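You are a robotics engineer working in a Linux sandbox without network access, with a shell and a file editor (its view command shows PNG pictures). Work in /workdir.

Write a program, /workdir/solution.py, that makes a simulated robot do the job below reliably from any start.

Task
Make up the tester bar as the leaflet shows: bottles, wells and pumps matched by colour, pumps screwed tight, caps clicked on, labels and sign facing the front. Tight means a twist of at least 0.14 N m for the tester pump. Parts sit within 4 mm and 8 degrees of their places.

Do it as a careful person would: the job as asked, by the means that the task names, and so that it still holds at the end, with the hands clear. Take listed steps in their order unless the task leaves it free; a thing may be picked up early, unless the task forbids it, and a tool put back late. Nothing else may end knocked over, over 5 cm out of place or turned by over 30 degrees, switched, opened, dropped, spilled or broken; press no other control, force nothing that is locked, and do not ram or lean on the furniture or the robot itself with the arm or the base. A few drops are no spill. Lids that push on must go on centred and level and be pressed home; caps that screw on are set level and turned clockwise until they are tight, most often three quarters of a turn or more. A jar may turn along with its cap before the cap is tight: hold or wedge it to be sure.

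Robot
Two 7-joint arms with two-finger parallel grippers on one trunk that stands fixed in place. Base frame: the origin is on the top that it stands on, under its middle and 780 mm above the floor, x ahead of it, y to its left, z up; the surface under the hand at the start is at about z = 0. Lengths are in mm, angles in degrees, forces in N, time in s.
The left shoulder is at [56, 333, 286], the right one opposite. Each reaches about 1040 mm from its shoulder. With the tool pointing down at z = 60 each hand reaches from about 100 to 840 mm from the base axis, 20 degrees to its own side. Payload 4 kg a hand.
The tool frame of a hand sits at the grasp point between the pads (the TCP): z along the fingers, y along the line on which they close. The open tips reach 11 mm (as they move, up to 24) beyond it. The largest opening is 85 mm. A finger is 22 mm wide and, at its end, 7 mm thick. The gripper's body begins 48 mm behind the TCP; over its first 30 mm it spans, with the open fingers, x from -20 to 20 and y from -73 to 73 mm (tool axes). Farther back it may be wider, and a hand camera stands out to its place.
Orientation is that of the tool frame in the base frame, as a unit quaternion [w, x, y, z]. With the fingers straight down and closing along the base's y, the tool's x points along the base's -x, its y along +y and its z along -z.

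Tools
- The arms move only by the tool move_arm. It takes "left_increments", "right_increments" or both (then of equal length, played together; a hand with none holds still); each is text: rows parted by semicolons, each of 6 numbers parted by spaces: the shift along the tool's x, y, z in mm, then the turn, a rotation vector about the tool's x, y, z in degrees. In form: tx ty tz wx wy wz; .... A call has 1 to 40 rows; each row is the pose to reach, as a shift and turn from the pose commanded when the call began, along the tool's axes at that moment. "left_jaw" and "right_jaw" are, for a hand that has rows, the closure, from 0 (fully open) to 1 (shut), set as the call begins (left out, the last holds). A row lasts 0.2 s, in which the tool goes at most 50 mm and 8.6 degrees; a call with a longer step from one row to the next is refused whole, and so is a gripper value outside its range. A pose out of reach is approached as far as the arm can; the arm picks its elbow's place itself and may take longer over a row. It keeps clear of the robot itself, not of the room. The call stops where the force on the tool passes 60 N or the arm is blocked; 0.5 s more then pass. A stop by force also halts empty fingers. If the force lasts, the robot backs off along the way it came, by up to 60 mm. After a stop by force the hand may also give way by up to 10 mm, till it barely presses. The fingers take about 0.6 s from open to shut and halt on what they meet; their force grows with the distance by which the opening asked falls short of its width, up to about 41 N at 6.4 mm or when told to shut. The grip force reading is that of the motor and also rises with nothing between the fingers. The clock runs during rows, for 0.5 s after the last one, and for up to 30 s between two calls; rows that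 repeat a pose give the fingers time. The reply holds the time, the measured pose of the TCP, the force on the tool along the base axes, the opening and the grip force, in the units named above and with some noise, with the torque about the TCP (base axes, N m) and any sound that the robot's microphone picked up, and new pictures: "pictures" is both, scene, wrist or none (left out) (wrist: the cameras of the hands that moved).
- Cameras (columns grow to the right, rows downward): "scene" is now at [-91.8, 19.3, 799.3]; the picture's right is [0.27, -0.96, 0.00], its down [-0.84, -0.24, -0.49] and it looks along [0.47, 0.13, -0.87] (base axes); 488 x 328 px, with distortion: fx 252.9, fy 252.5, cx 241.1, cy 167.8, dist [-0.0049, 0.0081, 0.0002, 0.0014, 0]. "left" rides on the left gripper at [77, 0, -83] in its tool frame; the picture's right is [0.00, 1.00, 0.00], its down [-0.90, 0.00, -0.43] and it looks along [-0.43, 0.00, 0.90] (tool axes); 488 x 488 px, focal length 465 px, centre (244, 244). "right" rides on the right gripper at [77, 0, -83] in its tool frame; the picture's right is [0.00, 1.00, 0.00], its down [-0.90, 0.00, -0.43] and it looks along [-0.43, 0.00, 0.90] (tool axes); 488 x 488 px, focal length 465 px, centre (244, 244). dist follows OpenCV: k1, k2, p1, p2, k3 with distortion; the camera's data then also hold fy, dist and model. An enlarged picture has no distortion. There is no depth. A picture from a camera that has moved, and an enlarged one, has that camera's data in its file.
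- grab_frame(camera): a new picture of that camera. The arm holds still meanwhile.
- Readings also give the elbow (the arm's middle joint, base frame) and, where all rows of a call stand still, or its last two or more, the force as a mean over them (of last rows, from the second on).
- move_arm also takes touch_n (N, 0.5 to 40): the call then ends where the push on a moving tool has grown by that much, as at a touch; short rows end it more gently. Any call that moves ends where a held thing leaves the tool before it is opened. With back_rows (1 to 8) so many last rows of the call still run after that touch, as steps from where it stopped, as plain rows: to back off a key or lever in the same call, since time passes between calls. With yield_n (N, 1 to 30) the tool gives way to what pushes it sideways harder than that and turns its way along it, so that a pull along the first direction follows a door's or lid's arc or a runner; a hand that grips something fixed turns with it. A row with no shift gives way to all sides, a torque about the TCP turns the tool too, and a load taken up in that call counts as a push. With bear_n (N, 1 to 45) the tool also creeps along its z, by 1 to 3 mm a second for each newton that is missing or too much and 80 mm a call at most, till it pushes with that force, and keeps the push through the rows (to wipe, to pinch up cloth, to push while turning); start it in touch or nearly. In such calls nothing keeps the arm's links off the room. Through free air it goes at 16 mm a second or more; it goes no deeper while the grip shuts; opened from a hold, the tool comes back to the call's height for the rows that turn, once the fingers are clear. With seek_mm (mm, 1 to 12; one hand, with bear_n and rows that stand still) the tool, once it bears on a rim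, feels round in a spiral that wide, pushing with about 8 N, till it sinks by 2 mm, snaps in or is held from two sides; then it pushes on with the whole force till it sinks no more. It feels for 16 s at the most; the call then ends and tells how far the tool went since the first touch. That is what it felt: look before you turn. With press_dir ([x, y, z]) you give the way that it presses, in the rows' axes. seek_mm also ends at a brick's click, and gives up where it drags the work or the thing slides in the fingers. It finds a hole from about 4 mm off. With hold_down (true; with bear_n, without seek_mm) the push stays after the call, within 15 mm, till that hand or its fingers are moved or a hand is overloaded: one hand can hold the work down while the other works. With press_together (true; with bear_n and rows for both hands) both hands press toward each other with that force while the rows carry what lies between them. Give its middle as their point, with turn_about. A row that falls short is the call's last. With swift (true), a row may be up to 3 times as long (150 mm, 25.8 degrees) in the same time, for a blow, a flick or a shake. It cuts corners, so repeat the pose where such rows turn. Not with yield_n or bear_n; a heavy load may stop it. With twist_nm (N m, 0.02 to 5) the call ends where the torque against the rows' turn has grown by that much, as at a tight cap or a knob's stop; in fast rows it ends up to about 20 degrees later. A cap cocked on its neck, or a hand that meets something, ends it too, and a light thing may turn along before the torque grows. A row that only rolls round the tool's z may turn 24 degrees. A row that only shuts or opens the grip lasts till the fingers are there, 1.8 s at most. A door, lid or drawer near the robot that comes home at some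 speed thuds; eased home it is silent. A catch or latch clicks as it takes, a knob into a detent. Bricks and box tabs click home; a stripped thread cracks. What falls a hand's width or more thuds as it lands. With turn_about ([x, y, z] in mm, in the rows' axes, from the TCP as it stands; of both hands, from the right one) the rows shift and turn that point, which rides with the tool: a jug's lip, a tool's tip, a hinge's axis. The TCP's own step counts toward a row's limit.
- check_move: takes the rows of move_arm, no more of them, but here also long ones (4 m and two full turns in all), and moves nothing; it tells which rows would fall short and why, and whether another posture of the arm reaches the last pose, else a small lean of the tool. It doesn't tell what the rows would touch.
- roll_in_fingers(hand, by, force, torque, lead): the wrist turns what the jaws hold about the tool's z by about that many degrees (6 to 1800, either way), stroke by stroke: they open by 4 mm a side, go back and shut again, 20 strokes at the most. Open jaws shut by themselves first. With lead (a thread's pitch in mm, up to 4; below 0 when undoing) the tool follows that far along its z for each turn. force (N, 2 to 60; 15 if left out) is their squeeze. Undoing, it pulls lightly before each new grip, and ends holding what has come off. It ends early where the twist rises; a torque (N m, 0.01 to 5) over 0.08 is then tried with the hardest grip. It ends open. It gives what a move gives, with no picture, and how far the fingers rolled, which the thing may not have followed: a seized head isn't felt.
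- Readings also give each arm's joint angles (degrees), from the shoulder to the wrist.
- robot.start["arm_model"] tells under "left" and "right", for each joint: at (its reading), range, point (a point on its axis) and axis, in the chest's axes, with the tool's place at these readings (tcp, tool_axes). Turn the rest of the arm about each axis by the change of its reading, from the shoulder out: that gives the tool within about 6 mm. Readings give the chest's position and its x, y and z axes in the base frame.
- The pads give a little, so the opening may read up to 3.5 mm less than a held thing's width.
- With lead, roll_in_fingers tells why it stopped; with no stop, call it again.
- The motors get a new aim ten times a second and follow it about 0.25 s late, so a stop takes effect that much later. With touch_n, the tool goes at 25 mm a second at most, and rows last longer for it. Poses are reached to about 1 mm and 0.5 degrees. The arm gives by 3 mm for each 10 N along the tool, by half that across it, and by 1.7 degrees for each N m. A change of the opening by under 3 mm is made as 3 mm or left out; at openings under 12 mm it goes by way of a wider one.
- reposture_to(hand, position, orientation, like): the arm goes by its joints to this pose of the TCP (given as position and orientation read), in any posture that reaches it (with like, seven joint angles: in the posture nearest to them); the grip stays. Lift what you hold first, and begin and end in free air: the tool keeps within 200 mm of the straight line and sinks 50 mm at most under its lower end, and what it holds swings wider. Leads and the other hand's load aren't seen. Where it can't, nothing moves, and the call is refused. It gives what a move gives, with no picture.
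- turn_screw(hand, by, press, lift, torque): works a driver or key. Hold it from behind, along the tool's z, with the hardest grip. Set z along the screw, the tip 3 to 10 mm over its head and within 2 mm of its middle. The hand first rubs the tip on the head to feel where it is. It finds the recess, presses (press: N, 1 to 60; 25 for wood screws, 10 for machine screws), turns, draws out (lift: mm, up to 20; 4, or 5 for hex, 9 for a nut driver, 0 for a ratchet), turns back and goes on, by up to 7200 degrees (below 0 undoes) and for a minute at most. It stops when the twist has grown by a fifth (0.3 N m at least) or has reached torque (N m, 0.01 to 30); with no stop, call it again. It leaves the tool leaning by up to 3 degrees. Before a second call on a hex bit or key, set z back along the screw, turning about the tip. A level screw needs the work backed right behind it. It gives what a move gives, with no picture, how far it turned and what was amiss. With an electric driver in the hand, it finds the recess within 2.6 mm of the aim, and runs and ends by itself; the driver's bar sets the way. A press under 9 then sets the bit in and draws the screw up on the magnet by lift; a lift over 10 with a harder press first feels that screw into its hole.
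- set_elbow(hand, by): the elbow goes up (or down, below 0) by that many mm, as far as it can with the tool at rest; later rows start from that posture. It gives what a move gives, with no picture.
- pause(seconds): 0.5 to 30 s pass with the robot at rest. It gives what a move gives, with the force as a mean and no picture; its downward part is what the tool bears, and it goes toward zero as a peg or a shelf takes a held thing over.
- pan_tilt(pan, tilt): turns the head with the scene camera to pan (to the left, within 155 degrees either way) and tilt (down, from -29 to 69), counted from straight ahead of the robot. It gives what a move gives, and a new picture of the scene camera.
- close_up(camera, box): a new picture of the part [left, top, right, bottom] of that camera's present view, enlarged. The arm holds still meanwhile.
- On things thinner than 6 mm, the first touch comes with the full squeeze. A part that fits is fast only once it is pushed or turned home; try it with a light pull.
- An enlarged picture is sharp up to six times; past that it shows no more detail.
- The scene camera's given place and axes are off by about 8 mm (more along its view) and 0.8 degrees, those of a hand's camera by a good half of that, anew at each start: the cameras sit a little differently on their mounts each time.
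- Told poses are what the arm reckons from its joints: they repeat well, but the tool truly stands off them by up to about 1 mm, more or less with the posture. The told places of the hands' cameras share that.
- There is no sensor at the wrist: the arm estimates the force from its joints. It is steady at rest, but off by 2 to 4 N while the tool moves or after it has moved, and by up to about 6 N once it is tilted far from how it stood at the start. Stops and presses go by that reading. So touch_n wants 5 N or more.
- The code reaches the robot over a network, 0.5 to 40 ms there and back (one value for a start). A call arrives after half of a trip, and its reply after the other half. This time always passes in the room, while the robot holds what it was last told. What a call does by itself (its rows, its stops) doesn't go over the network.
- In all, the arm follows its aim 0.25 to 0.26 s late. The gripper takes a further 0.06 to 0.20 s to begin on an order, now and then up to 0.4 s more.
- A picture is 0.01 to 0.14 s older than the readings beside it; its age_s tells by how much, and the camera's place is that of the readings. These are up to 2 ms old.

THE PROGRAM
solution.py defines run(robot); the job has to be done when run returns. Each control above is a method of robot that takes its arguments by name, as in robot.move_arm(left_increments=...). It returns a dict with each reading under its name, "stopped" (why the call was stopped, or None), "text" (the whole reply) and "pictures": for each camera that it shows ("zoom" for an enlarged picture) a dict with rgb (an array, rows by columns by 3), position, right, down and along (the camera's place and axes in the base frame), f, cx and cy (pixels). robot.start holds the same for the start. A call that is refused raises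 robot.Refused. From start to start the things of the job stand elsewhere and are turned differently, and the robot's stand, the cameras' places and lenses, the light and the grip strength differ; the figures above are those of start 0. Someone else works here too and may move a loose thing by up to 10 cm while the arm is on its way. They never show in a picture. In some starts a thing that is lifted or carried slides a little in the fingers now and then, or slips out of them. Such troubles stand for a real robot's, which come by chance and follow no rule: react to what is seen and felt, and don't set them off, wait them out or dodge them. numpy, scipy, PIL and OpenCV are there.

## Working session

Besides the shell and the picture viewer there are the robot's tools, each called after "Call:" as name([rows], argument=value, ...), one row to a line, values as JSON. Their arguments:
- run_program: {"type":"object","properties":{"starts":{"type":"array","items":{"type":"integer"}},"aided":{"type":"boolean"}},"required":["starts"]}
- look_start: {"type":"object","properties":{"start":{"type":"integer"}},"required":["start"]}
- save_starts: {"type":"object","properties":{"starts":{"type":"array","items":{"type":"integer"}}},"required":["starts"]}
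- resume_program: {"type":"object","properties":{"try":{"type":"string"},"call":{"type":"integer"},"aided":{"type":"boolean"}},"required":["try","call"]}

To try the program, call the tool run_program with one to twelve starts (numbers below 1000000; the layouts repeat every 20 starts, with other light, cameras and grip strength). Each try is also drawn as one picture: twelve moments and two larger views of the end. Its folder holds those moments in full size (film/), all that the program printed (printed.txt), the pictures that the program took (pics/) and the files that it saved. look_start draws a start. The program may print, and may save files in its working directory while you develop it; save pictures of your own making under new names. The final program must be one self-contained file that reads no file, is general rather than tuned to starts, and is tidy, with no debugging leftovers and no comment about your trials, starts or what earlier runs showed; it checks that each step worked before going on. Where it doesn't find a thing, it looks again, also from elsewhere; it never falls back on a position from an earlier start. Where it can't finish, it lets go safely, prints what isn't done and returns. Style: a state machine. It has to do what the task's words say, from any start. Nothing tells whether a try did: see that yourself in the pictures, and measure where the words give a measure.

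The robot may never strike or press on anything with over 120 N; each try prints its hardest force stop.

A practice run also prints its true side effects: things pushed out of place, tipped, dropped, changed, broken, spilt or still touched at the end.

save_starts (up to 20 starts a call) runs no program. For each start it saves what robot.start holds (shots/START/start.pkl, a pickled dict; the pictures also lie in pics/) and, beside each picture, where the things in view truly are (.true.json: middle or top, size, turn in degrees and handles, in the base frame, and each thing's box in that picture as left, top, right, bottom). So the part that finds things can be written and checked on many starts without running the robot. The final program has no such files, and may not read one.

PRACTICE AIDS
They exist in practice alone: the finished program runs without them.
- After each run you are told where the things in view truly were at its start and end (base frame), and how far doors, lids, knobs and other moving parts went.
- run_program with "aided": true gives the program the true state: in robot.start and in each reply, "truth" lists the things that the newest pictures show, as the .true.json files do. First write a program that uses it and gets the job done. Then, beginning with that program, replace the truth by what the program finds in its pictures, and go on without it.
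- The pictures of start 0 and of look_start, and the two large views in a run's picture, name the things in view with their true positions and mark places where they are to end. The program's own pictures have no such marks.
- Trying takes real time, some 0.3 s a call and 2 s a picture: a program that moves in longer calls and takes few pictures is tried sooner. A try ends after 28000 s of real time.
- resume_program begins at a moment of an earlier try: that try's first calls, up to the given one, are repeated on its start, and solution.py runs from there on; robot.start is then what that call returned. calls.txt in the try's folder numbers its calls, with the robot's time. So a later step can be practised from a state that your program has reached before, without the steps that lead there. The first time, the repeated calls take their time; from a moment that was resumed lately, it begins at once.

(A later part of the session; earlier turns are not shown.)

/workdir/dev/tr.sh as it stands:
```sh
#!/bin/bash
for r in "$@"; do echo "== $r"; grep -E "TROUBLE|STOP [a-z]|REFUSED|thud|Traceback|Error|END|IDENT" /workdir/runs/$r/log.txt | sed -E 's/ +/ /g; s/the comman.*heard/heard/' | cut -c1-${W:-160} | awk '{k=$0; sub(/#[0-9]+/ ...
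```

```bash
cd /workdir && dev/tr.sh runs/027_start* 2>&1 | cut -c1-220 | head -80; sed -n 305,430p src/p7_job.py
```

```text
== runs/027_start32
grep: /workdir/runs/runs/027_start32/log.txt: No such file or directory
== runs/027_start35
grep: /workdir/runs/runs/027_start35/log.txt: No such file or directory
== runs/027_start36
grep: /workdir/runs/runs/027_start36/log.txt: No such file or directory
== runs/027_start37
grep: /workdir/runs/runs/027_start37/log.txt: No such file or directory
== runs/027_start38
grep: /workdir/runs/runs/027_start38/log.txt: No such file or directory
== runs/027_start48
grep: /workdir/runs/runs/027_start48/log.txt: No such file or directory
                found = hollow_evidence(near, fit(part.pieces, pose, resting_slack(CAP, pose, 1, 0), [near], 1.0))
            else:
                found = print_evidence(view, part, pose)
            evidence += found if facing else -found
            sides = [side for side in sides if difference(side, pose)[1] > 90]
            if kind is SIGNS and found > 0:
                part.pose, evidence = pose if reads_upright(view, pose) else pose @ kind.flips[1], 1.0
                break
        if evidence < 0:
            part.pose = part.pose @ kind.flips[0]
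        part.oriented = True

    def look_at_front(self, part, poses):
        """A view of the front that a part has in one of some poses, or None if no camera gets there."""
        fronts = [-pose[:3, 2] if part.kind is CAPS else pose[:3, 0] for pose in poses]
        fronts = [front for front in fronts if front[2] > -0.5]
        around = {heading(front) + extra: abs(extra) / 4 for front in fronts for extra in range(-60, 61, 15)}
        distance, slope = (240, 36) if part.kind is CAPS else (330, 30)
        for share in (1.0, 0.6) if fronts else ():
            try:
                if fronts[0][2] > 0.5:
                    return self.look_at(part.middle, distance / share)
                return self.look_at(part.middle, distance, slope * share, around)
            except Trouble:
                continue
        return None

    def enlarged(self, view, point, half_width):
        pixel, half = view.project(point), half_width * view.scale(point)
        box = np.clip(np.r_[pixel - half, pixel + half], 0, view.rgb.shape[0]).astype(int).tolist()
        return View(self.arm, self.robot.close_up(camera=self.arm.side, box=box)['pictures']['zoom'])

    def in_fingers(self):
        return self.arm.opening > self.part.kind.shut_to + 2

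    def must_hold(self):
        if not self.in_fingers():
            raise Trouble('the %s is not in the fingers' % self.part)

    def grip_in(self, view):
        """Corrects the hold by what a view shows of the part in the fingers. Tells whether it had slid."""
        part, pads = self.part, view.tool @ shift(z=14)
        part.pose = expected = view.tool @ inverse(self.plan.hold)
        if part.kind is SIGNS:  # the camera sees only its edge; how low it hangs is felt when it is put in
            return False
        view.cover([])

        def judged(slide, slack, reach):
            pose = fit(part.pieces, raised(expected, -slide), slack, [view], reach)
            return merit(view, part.shape, part.paint, pose), pose

        firm, near = judged(0, (pads, (0.5, 0.2, 0.4, 0.1, 0.3, 0.5)), 1.5)
        slack = (pads, (2, 0.2, 2, 0.1, 3 * (part.kind is PUMPS), 0)) if part.shape.round else (np.eye(4), (0, 0, 2, 0, 0, 0))
        loose, far = max((judged(slide, slack, 2.5) for slide in np.arange(0, part.kind.slide + 1, 4)), key=lambda entry: entry[0])
        slid = loose > firm + (0.05 if self.seatings else 0.1)
        part.pose = far if slid else near if part.shape.round else expected
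        self.probe('grip', expected=expected, seen=part.pose, view=view, firm=firm, loose=loose)
        self.plan.hold = inverse(part.pose) @ view.tool
        return slid

    def target_in(self, view):
        """Corrects the target by what a view shows of the place, beside the part in the fingers."""
        task, goal = self.task, self.goal(self.task)
        under = [other.part for other in self.below(task)]
        self.world.hide_nearer(view, goal[:3, 3], under)
        if under:
            pieces = [(part.shape, part.paint, inverse(goal) @ part.pose) for part in under[-1:]]
        else:
            pieces = [(shape, paint, inverse(goal) @ self.bars[self.arm] @ place) for shape, paint, place in WELL_PIECES]
            pieces = pieces if task.kind is BOTTLES else [(SLOT, 'white', np.eye(4))]
        slack = (1.5, 1.5, 0, 0, 0, 0) if task.kind is not SIGNS else (0.5, 0.5, 0, 0, 0, 0)
        seen = fit(pieces, goal, (goal, slack), [view], 1.5, 0 if task.kind is SIGNS else 3)
        self.probe('target', goal=goal, seen=seen, view=view, pieces=pieces)
        if max(merit(view, shape, paint, seen @ place) for shape, paint, place in pieces) > PLAUSIBLE:
            self.plan.target[:3, 3] = seen[:3, 3]

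    def probe(self, tag, **values):
        pass

    def let_go(self):
        arm = self.arm
        arm.set_opening(self.plan.grip.width + RELEASE_GAP)
        self.holding = False
        arm.move(raised(arm.pose, 15), pace=8)
        arm.move(arm.lifted_to(arm.pose, arm.pose[2, 3] + HOVER - 15), rest=1)

    def push(self, forces):
        """Presses down on a cap, each time harder, until it is heard to click."""
        for force in forces:
            if not self.arm.snapped:
                reply = self.arm.move(raised(self.arm.pose, -5 - 0.35 * force), pace=2, touch_n=force)
                self.probe('push', reply=reply, force=force)
        self.task.clicked = self.arm.snapped

    def in_place(self, task, pose):
        distance, angle = difference(self.goal(task), pose)
        return distance < 5.5 and (slant(pose) if task.kind.shape.round else angle) < 6

    def verify(self, task, part, slopes):
        """Makes sure that a part is in its place, with one view after another; the slope None is the present view."""
        tips, rocking = ((0, 16, -16), 2) if part.kind is SIGNS else ((0,), 0)
        frame, spreads = resting_slack(part.shape, part.pose, 2, 0)
        slack = frame, np.add(spreads, [0, 0, 0, 0, rocking, 0])
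        for slope in slopes:
            view = self.picture() if slope is None else self.look_at(part.middle, 300, slope)
            self.world.hide_nearer(view, part.middle, [part] + [other.part for other in self.below(task)])
            guesses = [fit(part.pieces, part.pose @ turn(y=tip), slack, [view], 2.0, 4.0) for tip in tips]
            seen = max(guesses, key=lambda guess: merit(view, part.shape, part.paint, guess))
            plausible = merit(view, part.shape, part.paint, seen) > PLAUSIBLE
            self.probe('check', part=part, seen=seen, view=view, quality=merit(view, part.shape, part.paint, seen), off=difference(self.goal(task), seen))
            if plausible and self.in_place(task, seen):
                part.pose = seen
                return
        if plausible:
            part.pose, part.loose = seen, True
        else:
            part.lose()
        raise Trouble('the %s is not in its place' % part)

    def adopt(self):
        """Counts the part as being in its place, and tells what is left to do with it."""
        self.task.part, self.part.loose = self.part, False
        if self.part.kind is PUMPS:
            return State.SCREW
        return State.PRESS if self.part.kind is CAPS and not self.task.clicked else self.complete()
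```

```bash
cd /workdir && dev/tr.sh 027_start32 027_start35 027_start36 027_start37 027_start38 027_start48 2>&1 | cut -c1-220 | head -80
```

```text
== 027_start32
TROUBLE #699 pick the blue cap is no longer where it was
 #722 IDENT blue cap [ 281.7 -168.2 25. ] slant 0 m 0.89 TRUE [([281.0, -168.0, 25.0], 0)]
 #752 move_arm STOP stopped in row 15 (left hand): the held thing left the tool; the comma L [261.5, 49.6, 129.8] R [170.7, -709.6, 380.1]
TROUBLE #752 carry the left arm fell short of its aim (stopped in row 15 (left hand): the held thing left the tool; the commanded pose is now the measured one)
 #774 IDENT blue cap [275.3 34.7 25. ] slant 0 m 0.87 TRUE [([275.0, 36.0, 25.0], 0)]
END calls 994 pics 119 t=1610 []
== 027_start35
TROUBLE #651 pick the blue cap is no longer where it was
 #674 IDENT blue cap [ 281.6 -168.9 25. ] slant 0 m 0.91 TRUE [([281.0, -168.0, 25.0], 0)]
END calls 945 pics 109 t=1523 []
== 027_start36
TROUBLE #69 survey the views of the bar disagree
TROUBLE #729 pick the fingers did not close well on the blue cap
 #752 IDENT blue cap [ 230.7 -186.7 25. ] slant 0 m 0.72 TRUE [([231.0, -188.0, 25.0], 0)]
TROUBLE #808 pick the blue cap is no longer where it was
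 #831 IDENT blue cap [ 280.4 -167.5 25. ] slant 0 m 0.91 TRUE [([281.0, -168.0, 25.0], 0)]
TROUBLE #899 pick the blue cap is no longer where it was
 #918 IDENT blue cap [ 280.2 -238.7 25. ] slant 0 m 0.84 TRUE [([281.0, -240.0, 25.0], 0)]
END calls 1078 pics 136 t=1742 []
== 027_start37
END calls 929 pics 104 t=1506 []
== 027_start38
END calls 963 pics 104 t=1532 []
== 027_start48
 #118 move_arm STOP stopped in row 13 (left hand): the held thing left the tool; the comma heard: thud L [356.4, 541.3, 406.2] R [169.9, -710.0, 380.0]
TROUBLE #118 carry the left arm fell short of its aim (stopped in row 13 (left hand): the held thing left the tool; the commanded pose is now the measured one)
 #141 IDENT green bottle [428.6 471.3 23.3] slant 94 m 0.79 TRUE [([428.0, 470.0, 22.0], 96)]
 #254 IDENT green bottle [166.3 -39.8 25.2] slant 89 m 0.83 TRUE [([164.0, -40.0, 24.0], 90)]
 #1085 move_arm STOP stopped in row 14 (left hand): the held thing left the tool; the comma L [160.7, 56.8, 93.8] R [170.8, -710.0, 380.2]
TROUBLE #1085 carry the left arm fell short of its aim (stopped in row 14 (left hand): the held thing left the tool; the commanded pose is now the measured one)
 #1110 IDENT blue cap [176.3 5.7 25. ] slant 0 m 0.89 TRUE [([176.0, 6.0, 25.0], 0)]
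END calls 1339 pics 139 t=2217 []
```

```bash
cd /workdir && cat dev/lg.sh; dev/lg.sh 027_start32 | awk '/#69[0-9]|#70[0-2]/' | cut -c1-260; echo; dev/lg.sh 027_start36 | awk '/#(5[0-9]|6[0-9]|70) /' | cut -c1-260; cat src/p5_world.py
```

```text
#!/bin/bash
# brief log: lg.sh RUN [from] [to]
grep -vE "stroke|closed|SCREW|: done|RECOVER|^[a-z]+: |target |check |hollow_ev|print_ev" /workdir/runs/$1/log.txt | sed -E 's/ cpu=[0-9]+//; s/ t=[0-9]+//; s/ F \[[^]]*\]//; s/ lat \[[^]]*\]//; s/ +/ /g; s/move_arm //' | cut -c1-150 | sed -n "${2:-5},${3:-999}p"
#694 PICK left blue cap at [ 280.8 -166.6 26.4] slant 7 w26.69 cost 10 lean 5/8 side 152/-20 final well 2
TROUBLE #699 pick the blue cap is no longer where it was



# ---------------------------------------------------------------- what is where

MAT = 8.0
WELL_FLOOR = MAT + BAR_HEIGHT - WELL_DEPTH
RACK = MAT + TUBE_LENGTH + 5
SHELF_BEHIND, WALL_BEHIND = 270.0, 400.0
SURE, PLAUSIBLE, FAINT = 0.56, 0.45, 0.35
# log(red / green) and log(green / blue) of the wells, in the order of COLOURS
WELL_CHROMA = np.array([[0.14, 0.3], [0.56, 0.5], [0.24, 0.8], [-0.6, 0.6]])


def well_place(index):
    return shift(y=(index - 1.5) * WELL_PITCH)


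WELL_PIECES = [(WELL, 'tinted', well_place(index)) for index in range(4)]
BAR_PIECES = [(BOARD, 'white', shift(BOARD_AHEAD)), (SLOT, 'white', shift(SLOT_AHEAD))] + WELL_PIECES


def balance_white(view):
    """Takes the camera's cast from the lightest part of a view, which is the bar's board or the leaflet."""
    pixels = view.rgb[view.fingers == 0]
    pixels = pixels[pixels.max(1) < 250]
    lightest = pixels[pixels.min(1) >= np.percentile(pixels.min(1), 90)]
    view.arm.white = np.median(lightest / lightest[:, 1:2], 0).astype(np.float32)


def find_bar(view):
    """The bar's pose from four wells in a row, or None. Its x points to the front, its origin is on the wells' floor."""
    wells = [pose[:3, 3] for pixel in seeds(view, 'tinted', WELL_FLOOR + WELL_DEPTH, (200, 3500))[:20]
             for quality, pose in matches(view, WELL, 'tinted', pixel, [shift(z=WELL_FLOOR)]) if quality > 0.3]
    best = (20.0, None)
    for left, right in itertools.permutations(wells, 2):
        misfit = abs(np.linalg.norm(left - right) - 3 * WELL_PITCH) / 2
        misfit += sum(min(np.linalg.norm(left + (right - left) * share - well) for well in wells) for share in (1 / 3, 2 / 3))
        if left[1] > right[1] and misfit < best[0]:
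            best = misfit, shift(*(left + right) / 2) @ turn(z=heading(left - right) + 90)
    return best[1]


def well_colours(view, bar):
    rim = oval(WELL_DEPTH, 19.5, 27.5, OVAL)
    chroma = np.array([np.median(sample(view.chroma(), view.project(apply(bar @ well_place(index), rim))), 0)
                       for index in range(4)])
    order = min(itertools.permutations(range(4)), key=lambda order: ((chroma - WELL_CHROMA[list(order)]) ** 2).sum())
    return [COLOURS[index] for index in order]


def collar_colour(views, pose):
    points = apply(pose, np.vstack([oval(18, 12.5, 12.5), oval(12, 14, 14)]))
    votes = {colour: sum(sample(view.likeness(colour), view.project(points)).mean() for view in views) for colour in COLOURS}
    votes['brown'] *= 0.6
    return max(votes, key=votes.get)


def print_evidence(view, part, pose):
    """From -1 for a plain face to 1 for a printed one, on the front of a part at a pose."""
    pixels = view.project(apply(pose, part.kind.face))
    pixels = pixels[view.shows(pixels)]
    if len(pixels) < 0.4 * len(part.kind.face):
        return 0.0
    return 1 - 2 * float(sample(view.likeness(part.colour), pixels).mean())


def reads_upright(view, pose):
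    """Whether the sign's large red letters lie on the left of its face, as they do when it is the right way up."""
    left, right = sample(view.likeness('red'), view.project(apply(pose, SIGNS.face))).reshape(2, -1).mean(1)
    return left > right


def hollow_evidence(view, pose):
    """From -1 for a closed end to 1 for an open one, at the foot of a cap at a pose: a wall's end shows as a ring."""
    rings = np.array([view.project(apply(pose, oval(0, radius, radius))) for radius in np.arange(9.0, 12.1, 0.25)])
    light = np.log(sample(view.rgb[..., 1], rings) + 8)
    steps = (light[4:] - light[:-4]).max(0)
    return float(np.clip(np.median(steps) / 0.07 - 1, -1, 1))


def on_mat(view, shape, pose):
    """Whether a view shows the blue-grey mat around a thing."""
    covered = view.hidden
    view.cover([(shape, pose)])
    pixels = view.project(apply(shift(*apply(pose, shape.middle)[:2]), stack(*((MAT, size, size) for size in (20, 30, 40)))))
    shown, view.hidden = view.shows(pixels), covered
    red, blue = sample(view.chroma(), pixels).T
    return (shown & (abs(red + 0.12) < 0.1) & (abs(blue) < 0.15)).sum() > 0.3 * shown.sum()


def support(part, pose):
    """How well the best three of a part's views bear out a pose."""
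    return np.mean(sorted(merit(view, part.shape, part.paint, pose) for view in part.views)[-3:])


def lowest(shape, pose):
    return min(apply(pose, corners)[:, 2].min() for corners, _ in shape.solids)


class World:
    """What is known of the bar, the parts and the things around them."""

    def __init__(self, arms):
        self.arms = arms
        self.bar, self.leaflet, self.colours = None, None, None
        self.parts = [Part(kind, colour) for kind in (BOTTLES, PUMPS) for colour in COLOURS]
        self.parts += [Part(CAPS, 'blue') for _ in range(4)] + [Part(SIGNS, 'red')]
        self.fixtures, self.clutter = [], []

    def known(self, without=None):
        return [part for part in self.parts if part.pose is not None and part is not without]

    def blocks(self, without=None, floor=MAT):
        blocks = [block(np.eye(4), -100, floor, 3000, 3000)] + self.fixtures
        blocks += [block(shift(-55), 0, 200, 55, 55, 55), block(shift(-90), 0, 900, 55, 55, 55)]
        for arm in self.arms:
            blocks += [block(shift(*arm.shoulder[:2]), 0, 250, 56, 56, 56), block(shift(*arm.shoulder[:2]), 250, 700, 63, 63, 63)]
        if self.bar is None:
            return blocks + [block(np.eye(4), 0, 275, 3000, 3000)]
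        shelf, wall = (self.bar @ shift(-behind - 200, 0, -WELL_FLOOR) for behind in (SHELF_BEHIND, WALL_BEHIND))
        blocks += [block(shelf, 0, 280, 200, 1500), block(wall, 0, 1500, 200, 1500)]
        for shape, _, place in BAR_PIECES:
            blocks += shape.blocks_at(self.bar @ place)
        easel, width = (self.bar @ shift(-55, 0, -WELL_FLOOR), 330) if self.leaflet is None else (self.leaflet, 213)
        blocks += [block(easel @ LEAFLET_LEAN @ shift(-12), 0, 307, 14, width), block(easel @ shift(-165), 0, 266, 30, width),
                   block(easel @ shift(-115), 0, 60, 75, width)]
        for part in self.known(without):
            blocks += part.shape.blocks_at(part.pose)
        return blocks

    def before_shelf(self, point):
        return apply(inverse(self.bar), point)[0] > -SHELF_BEHIND

    def margins(self):
        """Room for what isn't known: beyond the kit's ends, and where parts were lost from sight, most of all bottles."""
        ends = [] if self.bar is None else [self.bar @ shift(0, along, -WELL_FLOOR) for along in (-720, 870)]
        blocks = [block(end, 0, 100, 600, 300) for end in ends]
        for part in self.parts:
            if part.pose is None and part.former is not None:
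                blocks += ([block(shift(*part.middle[:2]), 0, MAT + BOTTLE_HEIGHT, 130, 130, 130)] if part.kind is BOTTLES
                           else part.shape.blocks_at(part.former))
        return blocks

    def lane(self, start, goal, ahead):
        """Corners for a load's way between two points that runs `ahead` of the wells and keeps off the leaflet."""
        legs, sides = [], []
        for depth, along, _ in apply(inverse(self.bar), [start, goal]):
            sides.append(int(np.sign(along) * (abs(along) > 195)))
            legs.append([(-20, 230 * sides[-1])] * bool(sides[-1] and depth < -20) + [(ahead, np.clip(along, -190, 190))])
        return [apply(self.bar, [*corner, 0])[:2] for corner in legs[0] + legs[1][::-1] if sides[0] != sides[1]]

    def locate_leaflet(self, views):
        """Seeks the leaflet behind the bar. Until it is found, a wide space there counts as taken."""
        def evidence(pose):
            outlines = [Outline(view, LEAFLET, None, pose, spacing=8.0) for view in views]
            return sum(len(outline.points) * np.dot([1, 1, -1], outline.agreement(np.zeros((1, 2))))[0]
                       for outline in outlines if len(outline.points))

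        pose = self.bar @ shift(-70, 0, -WELL_FLOOR)
        pose = max((pose @ shift(x) @ turn(z=yaw) for x in range(-60, 36, 3) for yaw in range(-8, 9)), key=evidence)
        pose = max((pose @ shift(y=y) for y in range(-130, 130, 2)), key=evidence)
        pose = fit([(LEAFLET, None, np.eye(4))], pose, (pose, (5, 5, 0, 0, 0, 2)), views, 4.0)
        if np.mean(sorted(merit(view, LEAFLET, None, pose) for view in views)[-3:]) > PLAUSIBLE:
            self.leaflet = pose

    def note_clutter(self, view):
        """Coloured things that are no parts are kept clear of, where there is a choice."""
        self.hide_known(view)
        mask = cv2.morphologyEx(((view.likeness('tinted') > 0.5) & (view.hidden == 0)).astype(np.uint8),
                                cv2.MORPH_OPEN, np.ones((15, 15)))
        for contour in cv2.findContours(mask, cv2.RETR_EXTERNAL, cv2.CHAIN_APPROX_SIMPLE)[0]:
            corners = np.array([view.on_level(pixel, 45)[:2] for pixel in contour[:, 0]], np.float32)
            middle, size, angle = cv2.minAreaRect(corners)
            if size[0] * size[1] > 700:
                self.clutter.append(block(shift(*middle) @ turn(z=angle), 0, 80, size[0] / 2, size[1] / 2))

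    def hide_known(self, view, leaflet=True):
        things = [(part.shape, part.pose) for part in self.known()]
        view.cover(things + [(LEAFLET, self.leaflet)] * (leaflet and self.leaflet is not None))

    def hide_nearer(self, view, point, without=()):
        """Leaves out of a view the parts that stand between the camera and a point."""
        eye = view.camera[:3, 3]
        view.cover([(part.shape, part.pose) for part in self.known() if part not in without
                    and np.linalg.norm(part.middle - eye) < np.linalg.norm(point - eye) + 15])

    def in_sight(self, part, view):
        """Whether enough of a part's outline is in a view to judge it."""
        self.hide_nearer(view, part.middle, [part])
        if not view.shows(view.project(part.middle[None]), 30)[0]:
            return False
        shown = len(Outline(view, part.shape, part.paint, part.pose).points)
        view.hidden = np.zeros_like(view.hidden)
        whole = len(Outline(view, part.shape, part.paint, part.pose).points)
        self.hide_nearer(view, part.middle, [part])
        return shown > 0.6 * whole

    def refine(self, part, height_slack):
        """Fits a part to the views that show it; one that is near the mat, the table or the rack rests on it."""
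        free = fit(part.pieces, part.pose, resting_slack(part.shape, part.pose, 2, height_slack), part.views, 1.8)
        foot = free[2, 3] if slant(free) < 5 else lowest(part.shape, free)
        ray = apply(free, part.shape.middle) - part.views[-1].camera[:3, 3]
        options = []
        for level, bonus in ((MAT, 0.3 * on_mat(part.views[-1], part.shape, free)), (0.0, 0.03), (RACK, 0.0)):
            if abs(level - foot) < 12:
                pose = shift(*ray * (level - foot) / ray[2]) @ free
                pose = fit(part.pieces, pose, resting_slack(part.shape, pose, 3, 0), part.views, 1.8)
                options.append((bonus + np.mean([merit(view, part.shape, part.paint, pose) for view in part.views]), pose))
        part.pose = max(options, key=lambda option: option[0], default=(0, free))[1]

    def allow_lean(self, part, nudges=((0, 0, 0),)):
        """Lets a part lean on something, where its views bear that out better than resting level."""
        middle, leaning = shift(*part.shape.middle), []
        for nudge in nudges:
            pose = part.pose @ middle @ turn(*nudge) @ inverse(middle)
            for reach, search in ((4.0, 8.0), (2.0, 0.0)):
                pose = fit(part.pieces, pose, (pose @ middle, (6, 6, 6, 8, 8, 0 if part.shape.round else 12)), part.views, reach, search)
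            leaning.append(pose)
        best = max(leaning, key=lambda pose: support(part, pose))
        distance, angle = difference(part.pose @ middle, best @ middle)
        if support(part, best) > support(part, part.pose) + 0.03 and (distance > 4 or angle > 4):
            part.pose = best

    def confirm(self, part, view):
        """Whether a view shows a loose part about where it was; its pose is then brought up to date."""
        self.hide_nearer(view, part.middle, [part])
        pose = max((fit(part.pieces, part.pose, resting_slack(part.shape, part.pose, 4, 0), [view], 2.0, search)
                    for search in (6.0, 0.0)), key=lambda guess: merit(view, part.shape, part.paint, guess))
        distance, angle = difference(pose, part.pose)
        if merit(view, part.shape, part.paint, pose) < (FAINT if distance < 1.5 else PLAUSIBLE):
            return False
        earlier = [old for old in part.views if old.arm is view.arm and distance < 2.5 and angle < 8]
        part.pose, part.views = pose, earlier[-2:] + [view]
        if part.former is None:
            self.refine(part, 1.5 if earlier else 0)
        return True

    def locate(self, part):
        """Takes a part from a pose that fits its first view to one that both its views agree on. Returns the merit."""
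        view, other = part.views
        ray = part.middle - view.camera[:3, 3]
        slid = [shift(*ray * rise / ray[2]) @ part.pose for rise in np.arange(-24, 40, 2.0)]
        part.pose = max(slid, key=lambda pose: Outline(other, part.shape, part.paint, pose).merit(np.zeros((1, 2)))[0])
        self.refine(part, 5)
        self.allow_lean(part)
        merits = [merit(each, part.shape, part.paint, part.pose) for each in part.views]
        possible = self.before_shelf(part.middle) and lowest(part.shape, part.pose) > -6
        return np.mean(merits) if possible and min(merits) > PLAUSIBLE else 0.0

    def candidates(self, kind, views):
        """What looks like a missing part of a kind in both of two views: (merit, part). One that has strayed may lean."""
        missing = [part for part in self.parts if part.kind is kind and part.pose is None]
        strayed = any(part.former is not None for part in missing)
        first_bar, second_bar = (FAINT, PLAUSIBLE) if strayed else (PLAUSIBLE, SURE)
        paints = ['white'] * (kind is PUMPS) + sorted({part.colour for part in missing})
        shape, level, found = kind.shape, 90 if kind in (PUMPS, CAPS) else 35, []
        rests = [raised(rest, height) for rest in shape.rests for height in [MAT, WELL_FLOOR + kind.seat] + [RACK] * shape.round]
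        rests += [shift(z=50) @ turn(y=tilt) @ turn(z=roll) @ shift(*-shape.middle) for tilt, roll in shape.leans * strayed]
        for view, other in (views, views[::-1]):
            self.hide_known(view, leaflet=not strayed)
            starts = [(paint, pixel) for paint in paints for pixel in seeds(view, paint, level, kind.patch)[:8]
                      if self.before_shelf(view.on_level(pixel, level + 60))]
            view.hidden, other.hidden = view.fingers, other.fingers
            for colour, pixel in starts:
                for rough, pose in matches(view, shape, Part(kind, colour).paint, pixel, rests)[:5 if strayed else 1]:
                    part = Part(kind, colour, pose, views=[view, other])
                    known = any(np.linalg.norm(part.middle - twin.middle) < 12 and (best > 0.7 or not strayed) for best, twin in found)
                    if rough > first_bar and not known and (quality := self.locate(part)) > second_bar:
                        part.colour, part.views = collar_colour(views, part.pose) if kind is PUMPS else colour, list(views)
                        found.append((quality, part))
        return found

    def identify(self, pairs):
        """Gives the missing parts the poses at which pairs of views show them."""
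        for kind in STEPS:
            if all(part.pose is not None for part in self.parts if part.kind is kind):
                continue
            found = [entry for views in pairs for entry in self.candidates(kind, views)]
            for _, seen in sorted(found, key=lambda entry: -entry[0]):
                missing = [part for part in self.parts if part.pose is None and (part.kind, part.colour) == (kind, seen.colour)]
                if missing and all(np.linalg.norm(part.middle - seen.middle) > 15 for part in self.known()):
                    part = missing[0]
                    poses = [seen.pose] + [seen.pose @ flip for flip in kind.flips if part.former is not None]
                    part.pose = min(poses, key=lambda pose: difference(pose, seen.pose if part.former is None else part.former)[1])
                    part.views = seen.views
                    if kind is PUMPS and slant(seen.pose) < 5 and abs(seen.pose[2, 3] - RACK) < 12:
                        self.fixtures.append(block(shift(*seen.pose[:2, 3]), 0, min(seen.pose[2, 3], RACK), 38, 38))
                    if kind is SIGNS and slant(seen.pose) < 5 and part.former is None:  # its holder
                        self.fixtures.append(block(seen.pose, 0, 12, 7.5, 52))
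```

```bash
cd /workdir && head -40 runs/027_start36/log.txt | cut -c1-230; ls runs/027_start36 | head -30; cat dev/wrap.py
```

```text
#4 t=6 cpu=0 SURVEY 
TROUBLE #69 survey the views of the bar disagree
survey: the views of the bar disagree
#69 t=121 cpu=4 RECOVER 
#70 t=125 cpu=4 SURVEY 
  right mount [-2.7 -1.3  5.4 -0.1  0.1 -0.2] bar [260.9 270.6  22.4] 179.9
  left mount [ -0.6  -1.8 -14.6  -0.    0.2  -0.2] bar [260.2 270.5  24.4] 179.5
  ['brown', 'orange', 'yellow', 'green'] leaflet [425.4 249.4   0.4] clutter [([356.0, -143.0], [18.0, 13.0]), ([258.0, -311.0], [29.0, 17.0]), ([358.0, -269.0], [13.0, 17.0]), ([421.0, -206.0], [74.0, 76.0])]
  brown bottle [336.6 615.   66. ] | orange bottle [414.4 609.4  66. ] | yellow bottle [340.6 524.9  66. ] | green bottle [415.8 521.3  66. ] | brown pump [ 443.3 -170.3  115.4] | orange pump [ 372.4 -169.8  115.2] | yellow pump [
   print_evidence -1.00
   print_evidence 1.00
   print_evidence 1.00
   print_evidence 1.00
#173 t=307 cpu=23 PICK left green bottle at [415.4 521.3  66. ] slant 0 w32.65 cost 13 lean 0/0 side 94/90 final well 3
  #183 closed open 30.8 F [-0.6  0.8  1.1] [ 0.1 -0.2 -0.3 -0.  -0.3  0.1]
  #184 way 250
  #189 grip [-0.  0.  0.  0.  0. -0.] m 0.54>0.50 open 30.8 TRUE [-1.1  0.4  0.9] tilt 0
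  #189 target [0.4 0.2] m 0.94
  #193 poke bottle [0. 0.] gap 0.5 lat [-0.8 -0.5] F [0.4 1.4 1.8] touch
  #198 check green bottle m 0.78 d 0.5 a 1.6
bottle of the green well: done
#205 t=357 cpu=25 PICK left yellow bottle at [340.2 524.7  66. ] slant 0 w32.65 cost 5 lean 8/8 side 110/90 final well 2
  #216 closed open 30.8 F [ 0.7 -0.6  1.6] [ 0.2 -0.3 -0.2  0.1 -0.  -0. ]
  #217 way 180
  #222 grip [-0.  0.  0.  0. -0.  0.] m 0.71>0.71 open 30.8 TRUE [-0.2  0.2  0.1] tilt 0
  #222 target [-0.1 -0.1] m 0.95
  #229 poke bottle [0. 0.] gap -0.1 lat [0.1 0.1] F [0.1 0.8 2.2] touch
  #234 check yellow bottle m 0.75 d 0.3 a 3.8
bottle of the yellow well: done
#241 t=404 cpu=26 PICK left orange bottle at [413.4 609.1  66. ] slant 0 w32.65 cost 17 lean 30/30 side 73/90 final well 1
  #253 closed open 30.8 F [ 0.   0.9 -0.2] [-0.1 -0.1  0.2 -0.3 -0.   0.2]
  #254 way 210
  #259 grip [ 0.  0.  0. -0.  0. -0.] m 0.47>0.45 open 30.8 TRUE [-0.9  0.9  1. ] tilt 0
  #259 target [-0.8 -0.4] m 0.98
  #265 poke bottle [0. 0.] gap 0.2 lat [-0.3 -0.1] F [ 0.3  1.7 -0.8] touch
  #270 check orange bottle m 0.62 d 1.3 a 2.6
bottle of the orange well: done
#276 t=454 cpu=27 PICK left brown bottle at [335.3 614.6  66. ] slant 0 w32.65 cost 8 lean 15/15 side 98/90 final well 0
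  #288 closed open 30.8 F [-0.8  0.2  0.2] [-0.1 -0.3 -0.6 -0.2  0.1 -0.1]
  #289 way 170
calls.txt
d0189_target.jpg
d0198_check.jpg
d0222_target.jpg
d0234_check.jpg
d0259_target.jpg
d0270_check.jpg
d0294_target.jpg
d0306_check.jpg
d0331_target.jpg
d0337_target.jpg
d0349_check.jpg
d0420_target.jpg
d0426_target.jpg
d0433_check.jpg
d0502_target.jpg
d0506_target.jpg
d0518_check.jpg
d0582_target.jpg
d0588_target.jpg
d0612_check.jpg
d0703_target.jpg
d0709_check.jpg
d0786_target.jpg
d0795_check.jpg
d0864_target.jpg
d0867_target.jpg
d0878_check.jpg
d0953_target.jpg
d0966_check.jpg


# ======== development wrapper
import pickle, time, traceback, re
np.set_printoptions(suppress=True, precision=1, linewidth=200)
LOG = open('log.txt', 'w')
T0 = time.process_time()
JOB_ = []
def log(*a):
    print(*a, file=LOG, flush=True)
class Spy:
    def __init__(s, robot):
        s._r = robot; s.start = robot.start; s.Refused = robot.Refused; s.n = 0; s.clock = 0; s.truth = []; s.pics = 0
    def __getattr__(s, name):
        f = getattr(s._r, name)
        def g(**k):
            try: r = f(**k)
            except s._r.Refused as e:
                log('   REFUSED', name, str(e)[:150]); raise
            s.n += 1; s.clock = r.get('clock', s.clock)
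            if r.get('pictures'): s.truth = r.get('truth', []); s.pics += 1; s.last_pic = list(r['pictures'].values())[0]
            st = r.get('stopped'); h = re.search(r'heard[^\n]*', r['text'])
            if (st and 'touch_n' not in k and 'twist_nm' not in k) or h: log('   #%d' % s.n, name, 'STOP' if st else '', str(st or '')[:70] if 'touch_n' not in k else '', h.group(0)[:60] if h else '', 'L', r['left_position'], 'R', r['right_position']) if st and 'snap' not in r['text'] else log('   #%d' % s.n, h.group(0)[:60] if h else '')
            return r
        return g
def shot(job, tag, view, things):
    im = np.clip(view.rgb * 1.15, 0, 255).astype(np.uint8)[:, :, ::-1].copy()
    for sh, c, p in things:
        for u in Outline(view, sh, c, p).pixels - .5: cv2.circle(im, (int(u[0] * 16), int(u[1] * 16)), 8, (255, 0, 255), -1, cv2.LINE_AA, 4)
    cv2.imwrite('d%04d_%s.jpg' % (job.robot.n, tag), im)
def keep(job, tag, view, **more):
    a = view.arm
    with open('data.pkl', 'ab') as f:
        pickle.dump(dict(tag=tag, n=job.robot.n, png=cv2.imencode('.png', job.robot.last_pic['rgb'])[1], pic={k: x for k, x in job.robot.last_pic.items() if k != 'rgb'}, side=a.side,
                         pose=view.tool, opening=a.opening, mount=a.mount.copy(), white=a.white.copy(), truth=job.robot.truth, **more), f)
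NAMES = dict(bottle='tester bottle', pump='tester pump', cap='dust cap', sign='tester sign')
def true_of(job, p, pose, frame):
    mid = apply(pose, [0, 0, dict(bottle=58, pump=-19.2, cap=17, sign=21)[p.kind.name]])
    ts = [t for t in job.robot.truth or [] if t['name'] == NAMES[p.kind.name]]
    if not ts: return ''
    t = min(ts, key=lambda t: np.linalg.norm(t['centre'] - mid))
    return 'TRUE %s tilt %s' % ((t['centre'] - mid) @ frame[:3, :3], t['tilt'])
def probe(self, tag, **v):
    a, p = self.arm, self.part; pre = '  #%d %s' % (self.robot.n, tag)
    if tag == 'grip':
        pads = v['view'].tool @ shift(z=14)
        log(pre, as_step(inverse(pads) @ v['seen'] @ inverse(v['expected']) @ pads), 'm %.2f>%.2f' % (v['firm'], v['loose']), 'open', a.opening, true_of(self, p, v['expected'], pads))
        keep(self, tag, v['view'], kind=p.kind.name, colour=p.colour, expected=v['expected'], seen=v['seen'], goal=self.plan.target.copy(), final=self.plan.final)
    elif tag == 'target':
        log(pre, v['seen'][:2, 3] - v['goal'][:2, 3], 'm %.2f' % max(merit(v['view'], s, c, v['seen'] @ q) for s, c, q in v['pieces']))
        h = v['view'].hidden; v['view'].hidden = v['view'].fingers
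        shot(self, tag, v['view'], [(s, c, v['seen'] @ q) for s, c, q in v['pieces']] + [(p.shape, p.paint, p.pose)])
    elif tag == 'poke': log(pre, p.kind.name, v['poke'], 'gap %.1f' % v['gap'], 'lat', a.pose[:2, 3] - v['goal'][:2, 3], 'F', a.force, 'touch' if v['reply']['stopped'] else 'NO TOUCH')
    elif tag == 'push': log(pre, 'z %.1f' % (a.pose @ inverse(self.plan.hold))[2, 3], v['force'], 'F', a.force, a.snapped)
    elif tag == 'closed': log(pre, 'open', a.opening, 'F', a.force, v['moved'])
    elif tag == 'examined':
        q = v['part']; log(pre, q, q.middle, 'slant %.0f' % slant(q.pose), 'm', [round(merit(w, q.shape, q.paint, q.pose), 2) for w in q.views], true_of(self, q, q.pose, np.eye(4)))
        with open('exam.pkl', 'ab') as f: pickle.dump(dict(n=self.robot.n, views=[w.raw for w in q.views], truth=self.robot.truth, pose=q.pose, kind=q.kind.name, colour=q.colour), f)
    elif tag == 'check':
        p = v['part']; log(pre, p, 'm %.2f d %.1f a %.1f' % (v['quality'], *v['off'])); shot(self, tag, v['view'], [(p.shape, p.paint, v['seen'])])
    elif tag == 'stroke': log(pre, '%.0f tw %.2f' % (v['turned'], v['twist']), 'F', np.array(v['reply'][a.side + '_contact_force']), 'STOP' if v['reply']['stopped'] else '')
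    elif tag != 'text': log(pre, *v.values())
Job.probe = probe
def traced(name):
    f = getattr(Job, name)
    def g(self):
        extra = ''
        if name == 'pick':
            P = self.plan; t = self.part.pose @ P.hold; u = P.target @ P.hold
            extra = '%s %s at %s slant %.0f w%.2f cost %.0f lean %.0f/%.0f side %.0f/%.0f %s well %s' % (P.arm.side, self.part, self.part.middle, slant(self.part.pose), P.grip.width + P.grip.height / 100, P.cost, 180 - slant(t), 180 - slant(u), heading(t[:2, 0]), heading(u[:2, 0]), 'final' if P.final else 'STAGE', self.task.well)
        if name in ('pick', 'hand_over', 'recover', 'screw', 'press', 'survey', 'review', 'finish'): log('#%d t=%.0f cpu=%.0f %s %s' % (self.robot.n, self.robot.clock, time.process_time() - T0, name.upper(), extra))
        try: r = f(self)
        except Trouble as e:
            log('TROUBLE #%d' % self.robot.n, name, e); raise
        if name == 'survey':
            for arm in self.arms: log(' ', arm.side, 'mount', arm.mount, 'bar', self.bars[arm][:3, 3], '%.1f' % heading(self.bars[arm][:2, 0]))
            log(' ', self.world.colours, 'leaflet', None if self.world.leaflet is None else apply(self.world.leaflet, [-97, 0, 0]), 'clutter', [(inverse(b[0])[:2, 3].round().tolist(), np.round(b[1][:2]).tolist()) for b in self.world.clutter])
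            log(' ', ' | '.join('%s %s' % (q, None if q.pose is None else q.middle) for q in self.world.parts))
        return r
    setattr(Job, name, g)
for s_ in State:
    if s_ is not State.END: traced(s_.name.lower())
def spy_on(name):
    f = globals()[name]
    def g(*a):
        r = f(*a); log('  ', name, '%.2f' % r)
        if name == 'hollow_evidence': cv2.imwrite('h%d_%.2f.jpg' % (time.process_time() * 10, r), a[0].rgb[:, :, ::-1].astype(np.uint8))
        return r
    globals()[name] = g
spy_on('print_evidence'); spy_on('hollow_evidence')
def print(*a, file=None, **k):
    __builtins__['print'](*a, file=LOG, flush=True) if isinstance(__builtins__, dict) else __builtins__.print(*a, file=LOG, flush=True)
def run(robot):
    job = Job(Spy(robot)); JOB_.append(job)
    try: job.run()
    except Exception:
        log(traceback.format_exc()); raise
    log('END calls %d pics %d t=%.0f' % (job.robot.n, job.robot.pics, job.robot.clock), [job.name(t) for t in job.tasks if not t.done])
_ident = World.identify
def ident(self, pairs):
    missing = [p for p in self.parts if p.pose is None and p.former is not None]
    _ident(self, pairs)
    for p in missing:
        ts = [t for t in JOB_[0].robot.truth or [] if t['name'] == NAMES[p.kind.name]]
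        others = [q for q in self.known(p) if q.kind is p.kind]
        ts = [t for t in ts if all(np.linalg.norm(np.array(t['centre'][:2]) - q.middle[:2]) > 9 for q in others)]
        mid = None if p.pose is None else apply(p.pose, [0, 0, dict(bottle=58, pump=-19.2, cap=17, sign=21)[p.kind.name]])
        log('  #%d IDENT' % JOB_[0].robot.n, p, mid, '' if p.pose is None else 'slant %.0f m %.2f' % (slant(p.pose), np.mean([merit(v, p.shape, p.paint, p.pose) for v in p.views])), 'TRUE', [(t['centre'], t['tilt']) for t in ts])
    if missing:
        with open('pairs.pkl', 'ab') as f:
            pickle.dump(dict(n=JOB_[0].robot.n, views=[v.raw for v in pairs[0]], truth=JOB_[0].robot.truth, bar=self.bar, leaflet=self.leaflet, missing=[self.parts.index(p) for p in missing],
                             parts=[(q.pose, q.former, q.loose) for q in self.parts], rack=self.fixtures, clutter=self.clutter), f)
World.identify = ident
_vinit = View.__init__
def vinit(self, arm, picture):
    _vinit(self, arm, picture)
    self.raw = dict(png=cv2.imencode('.png', picture['rgb'])[1], pic={k: x for k, x in picture.items() if k != 'rgb'}, side=arm.side, pose=arm.pose, opening=arm.opening, mount=arm.mount.copy(), white=arm.white.copy())
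View.__init__ = vinit
```

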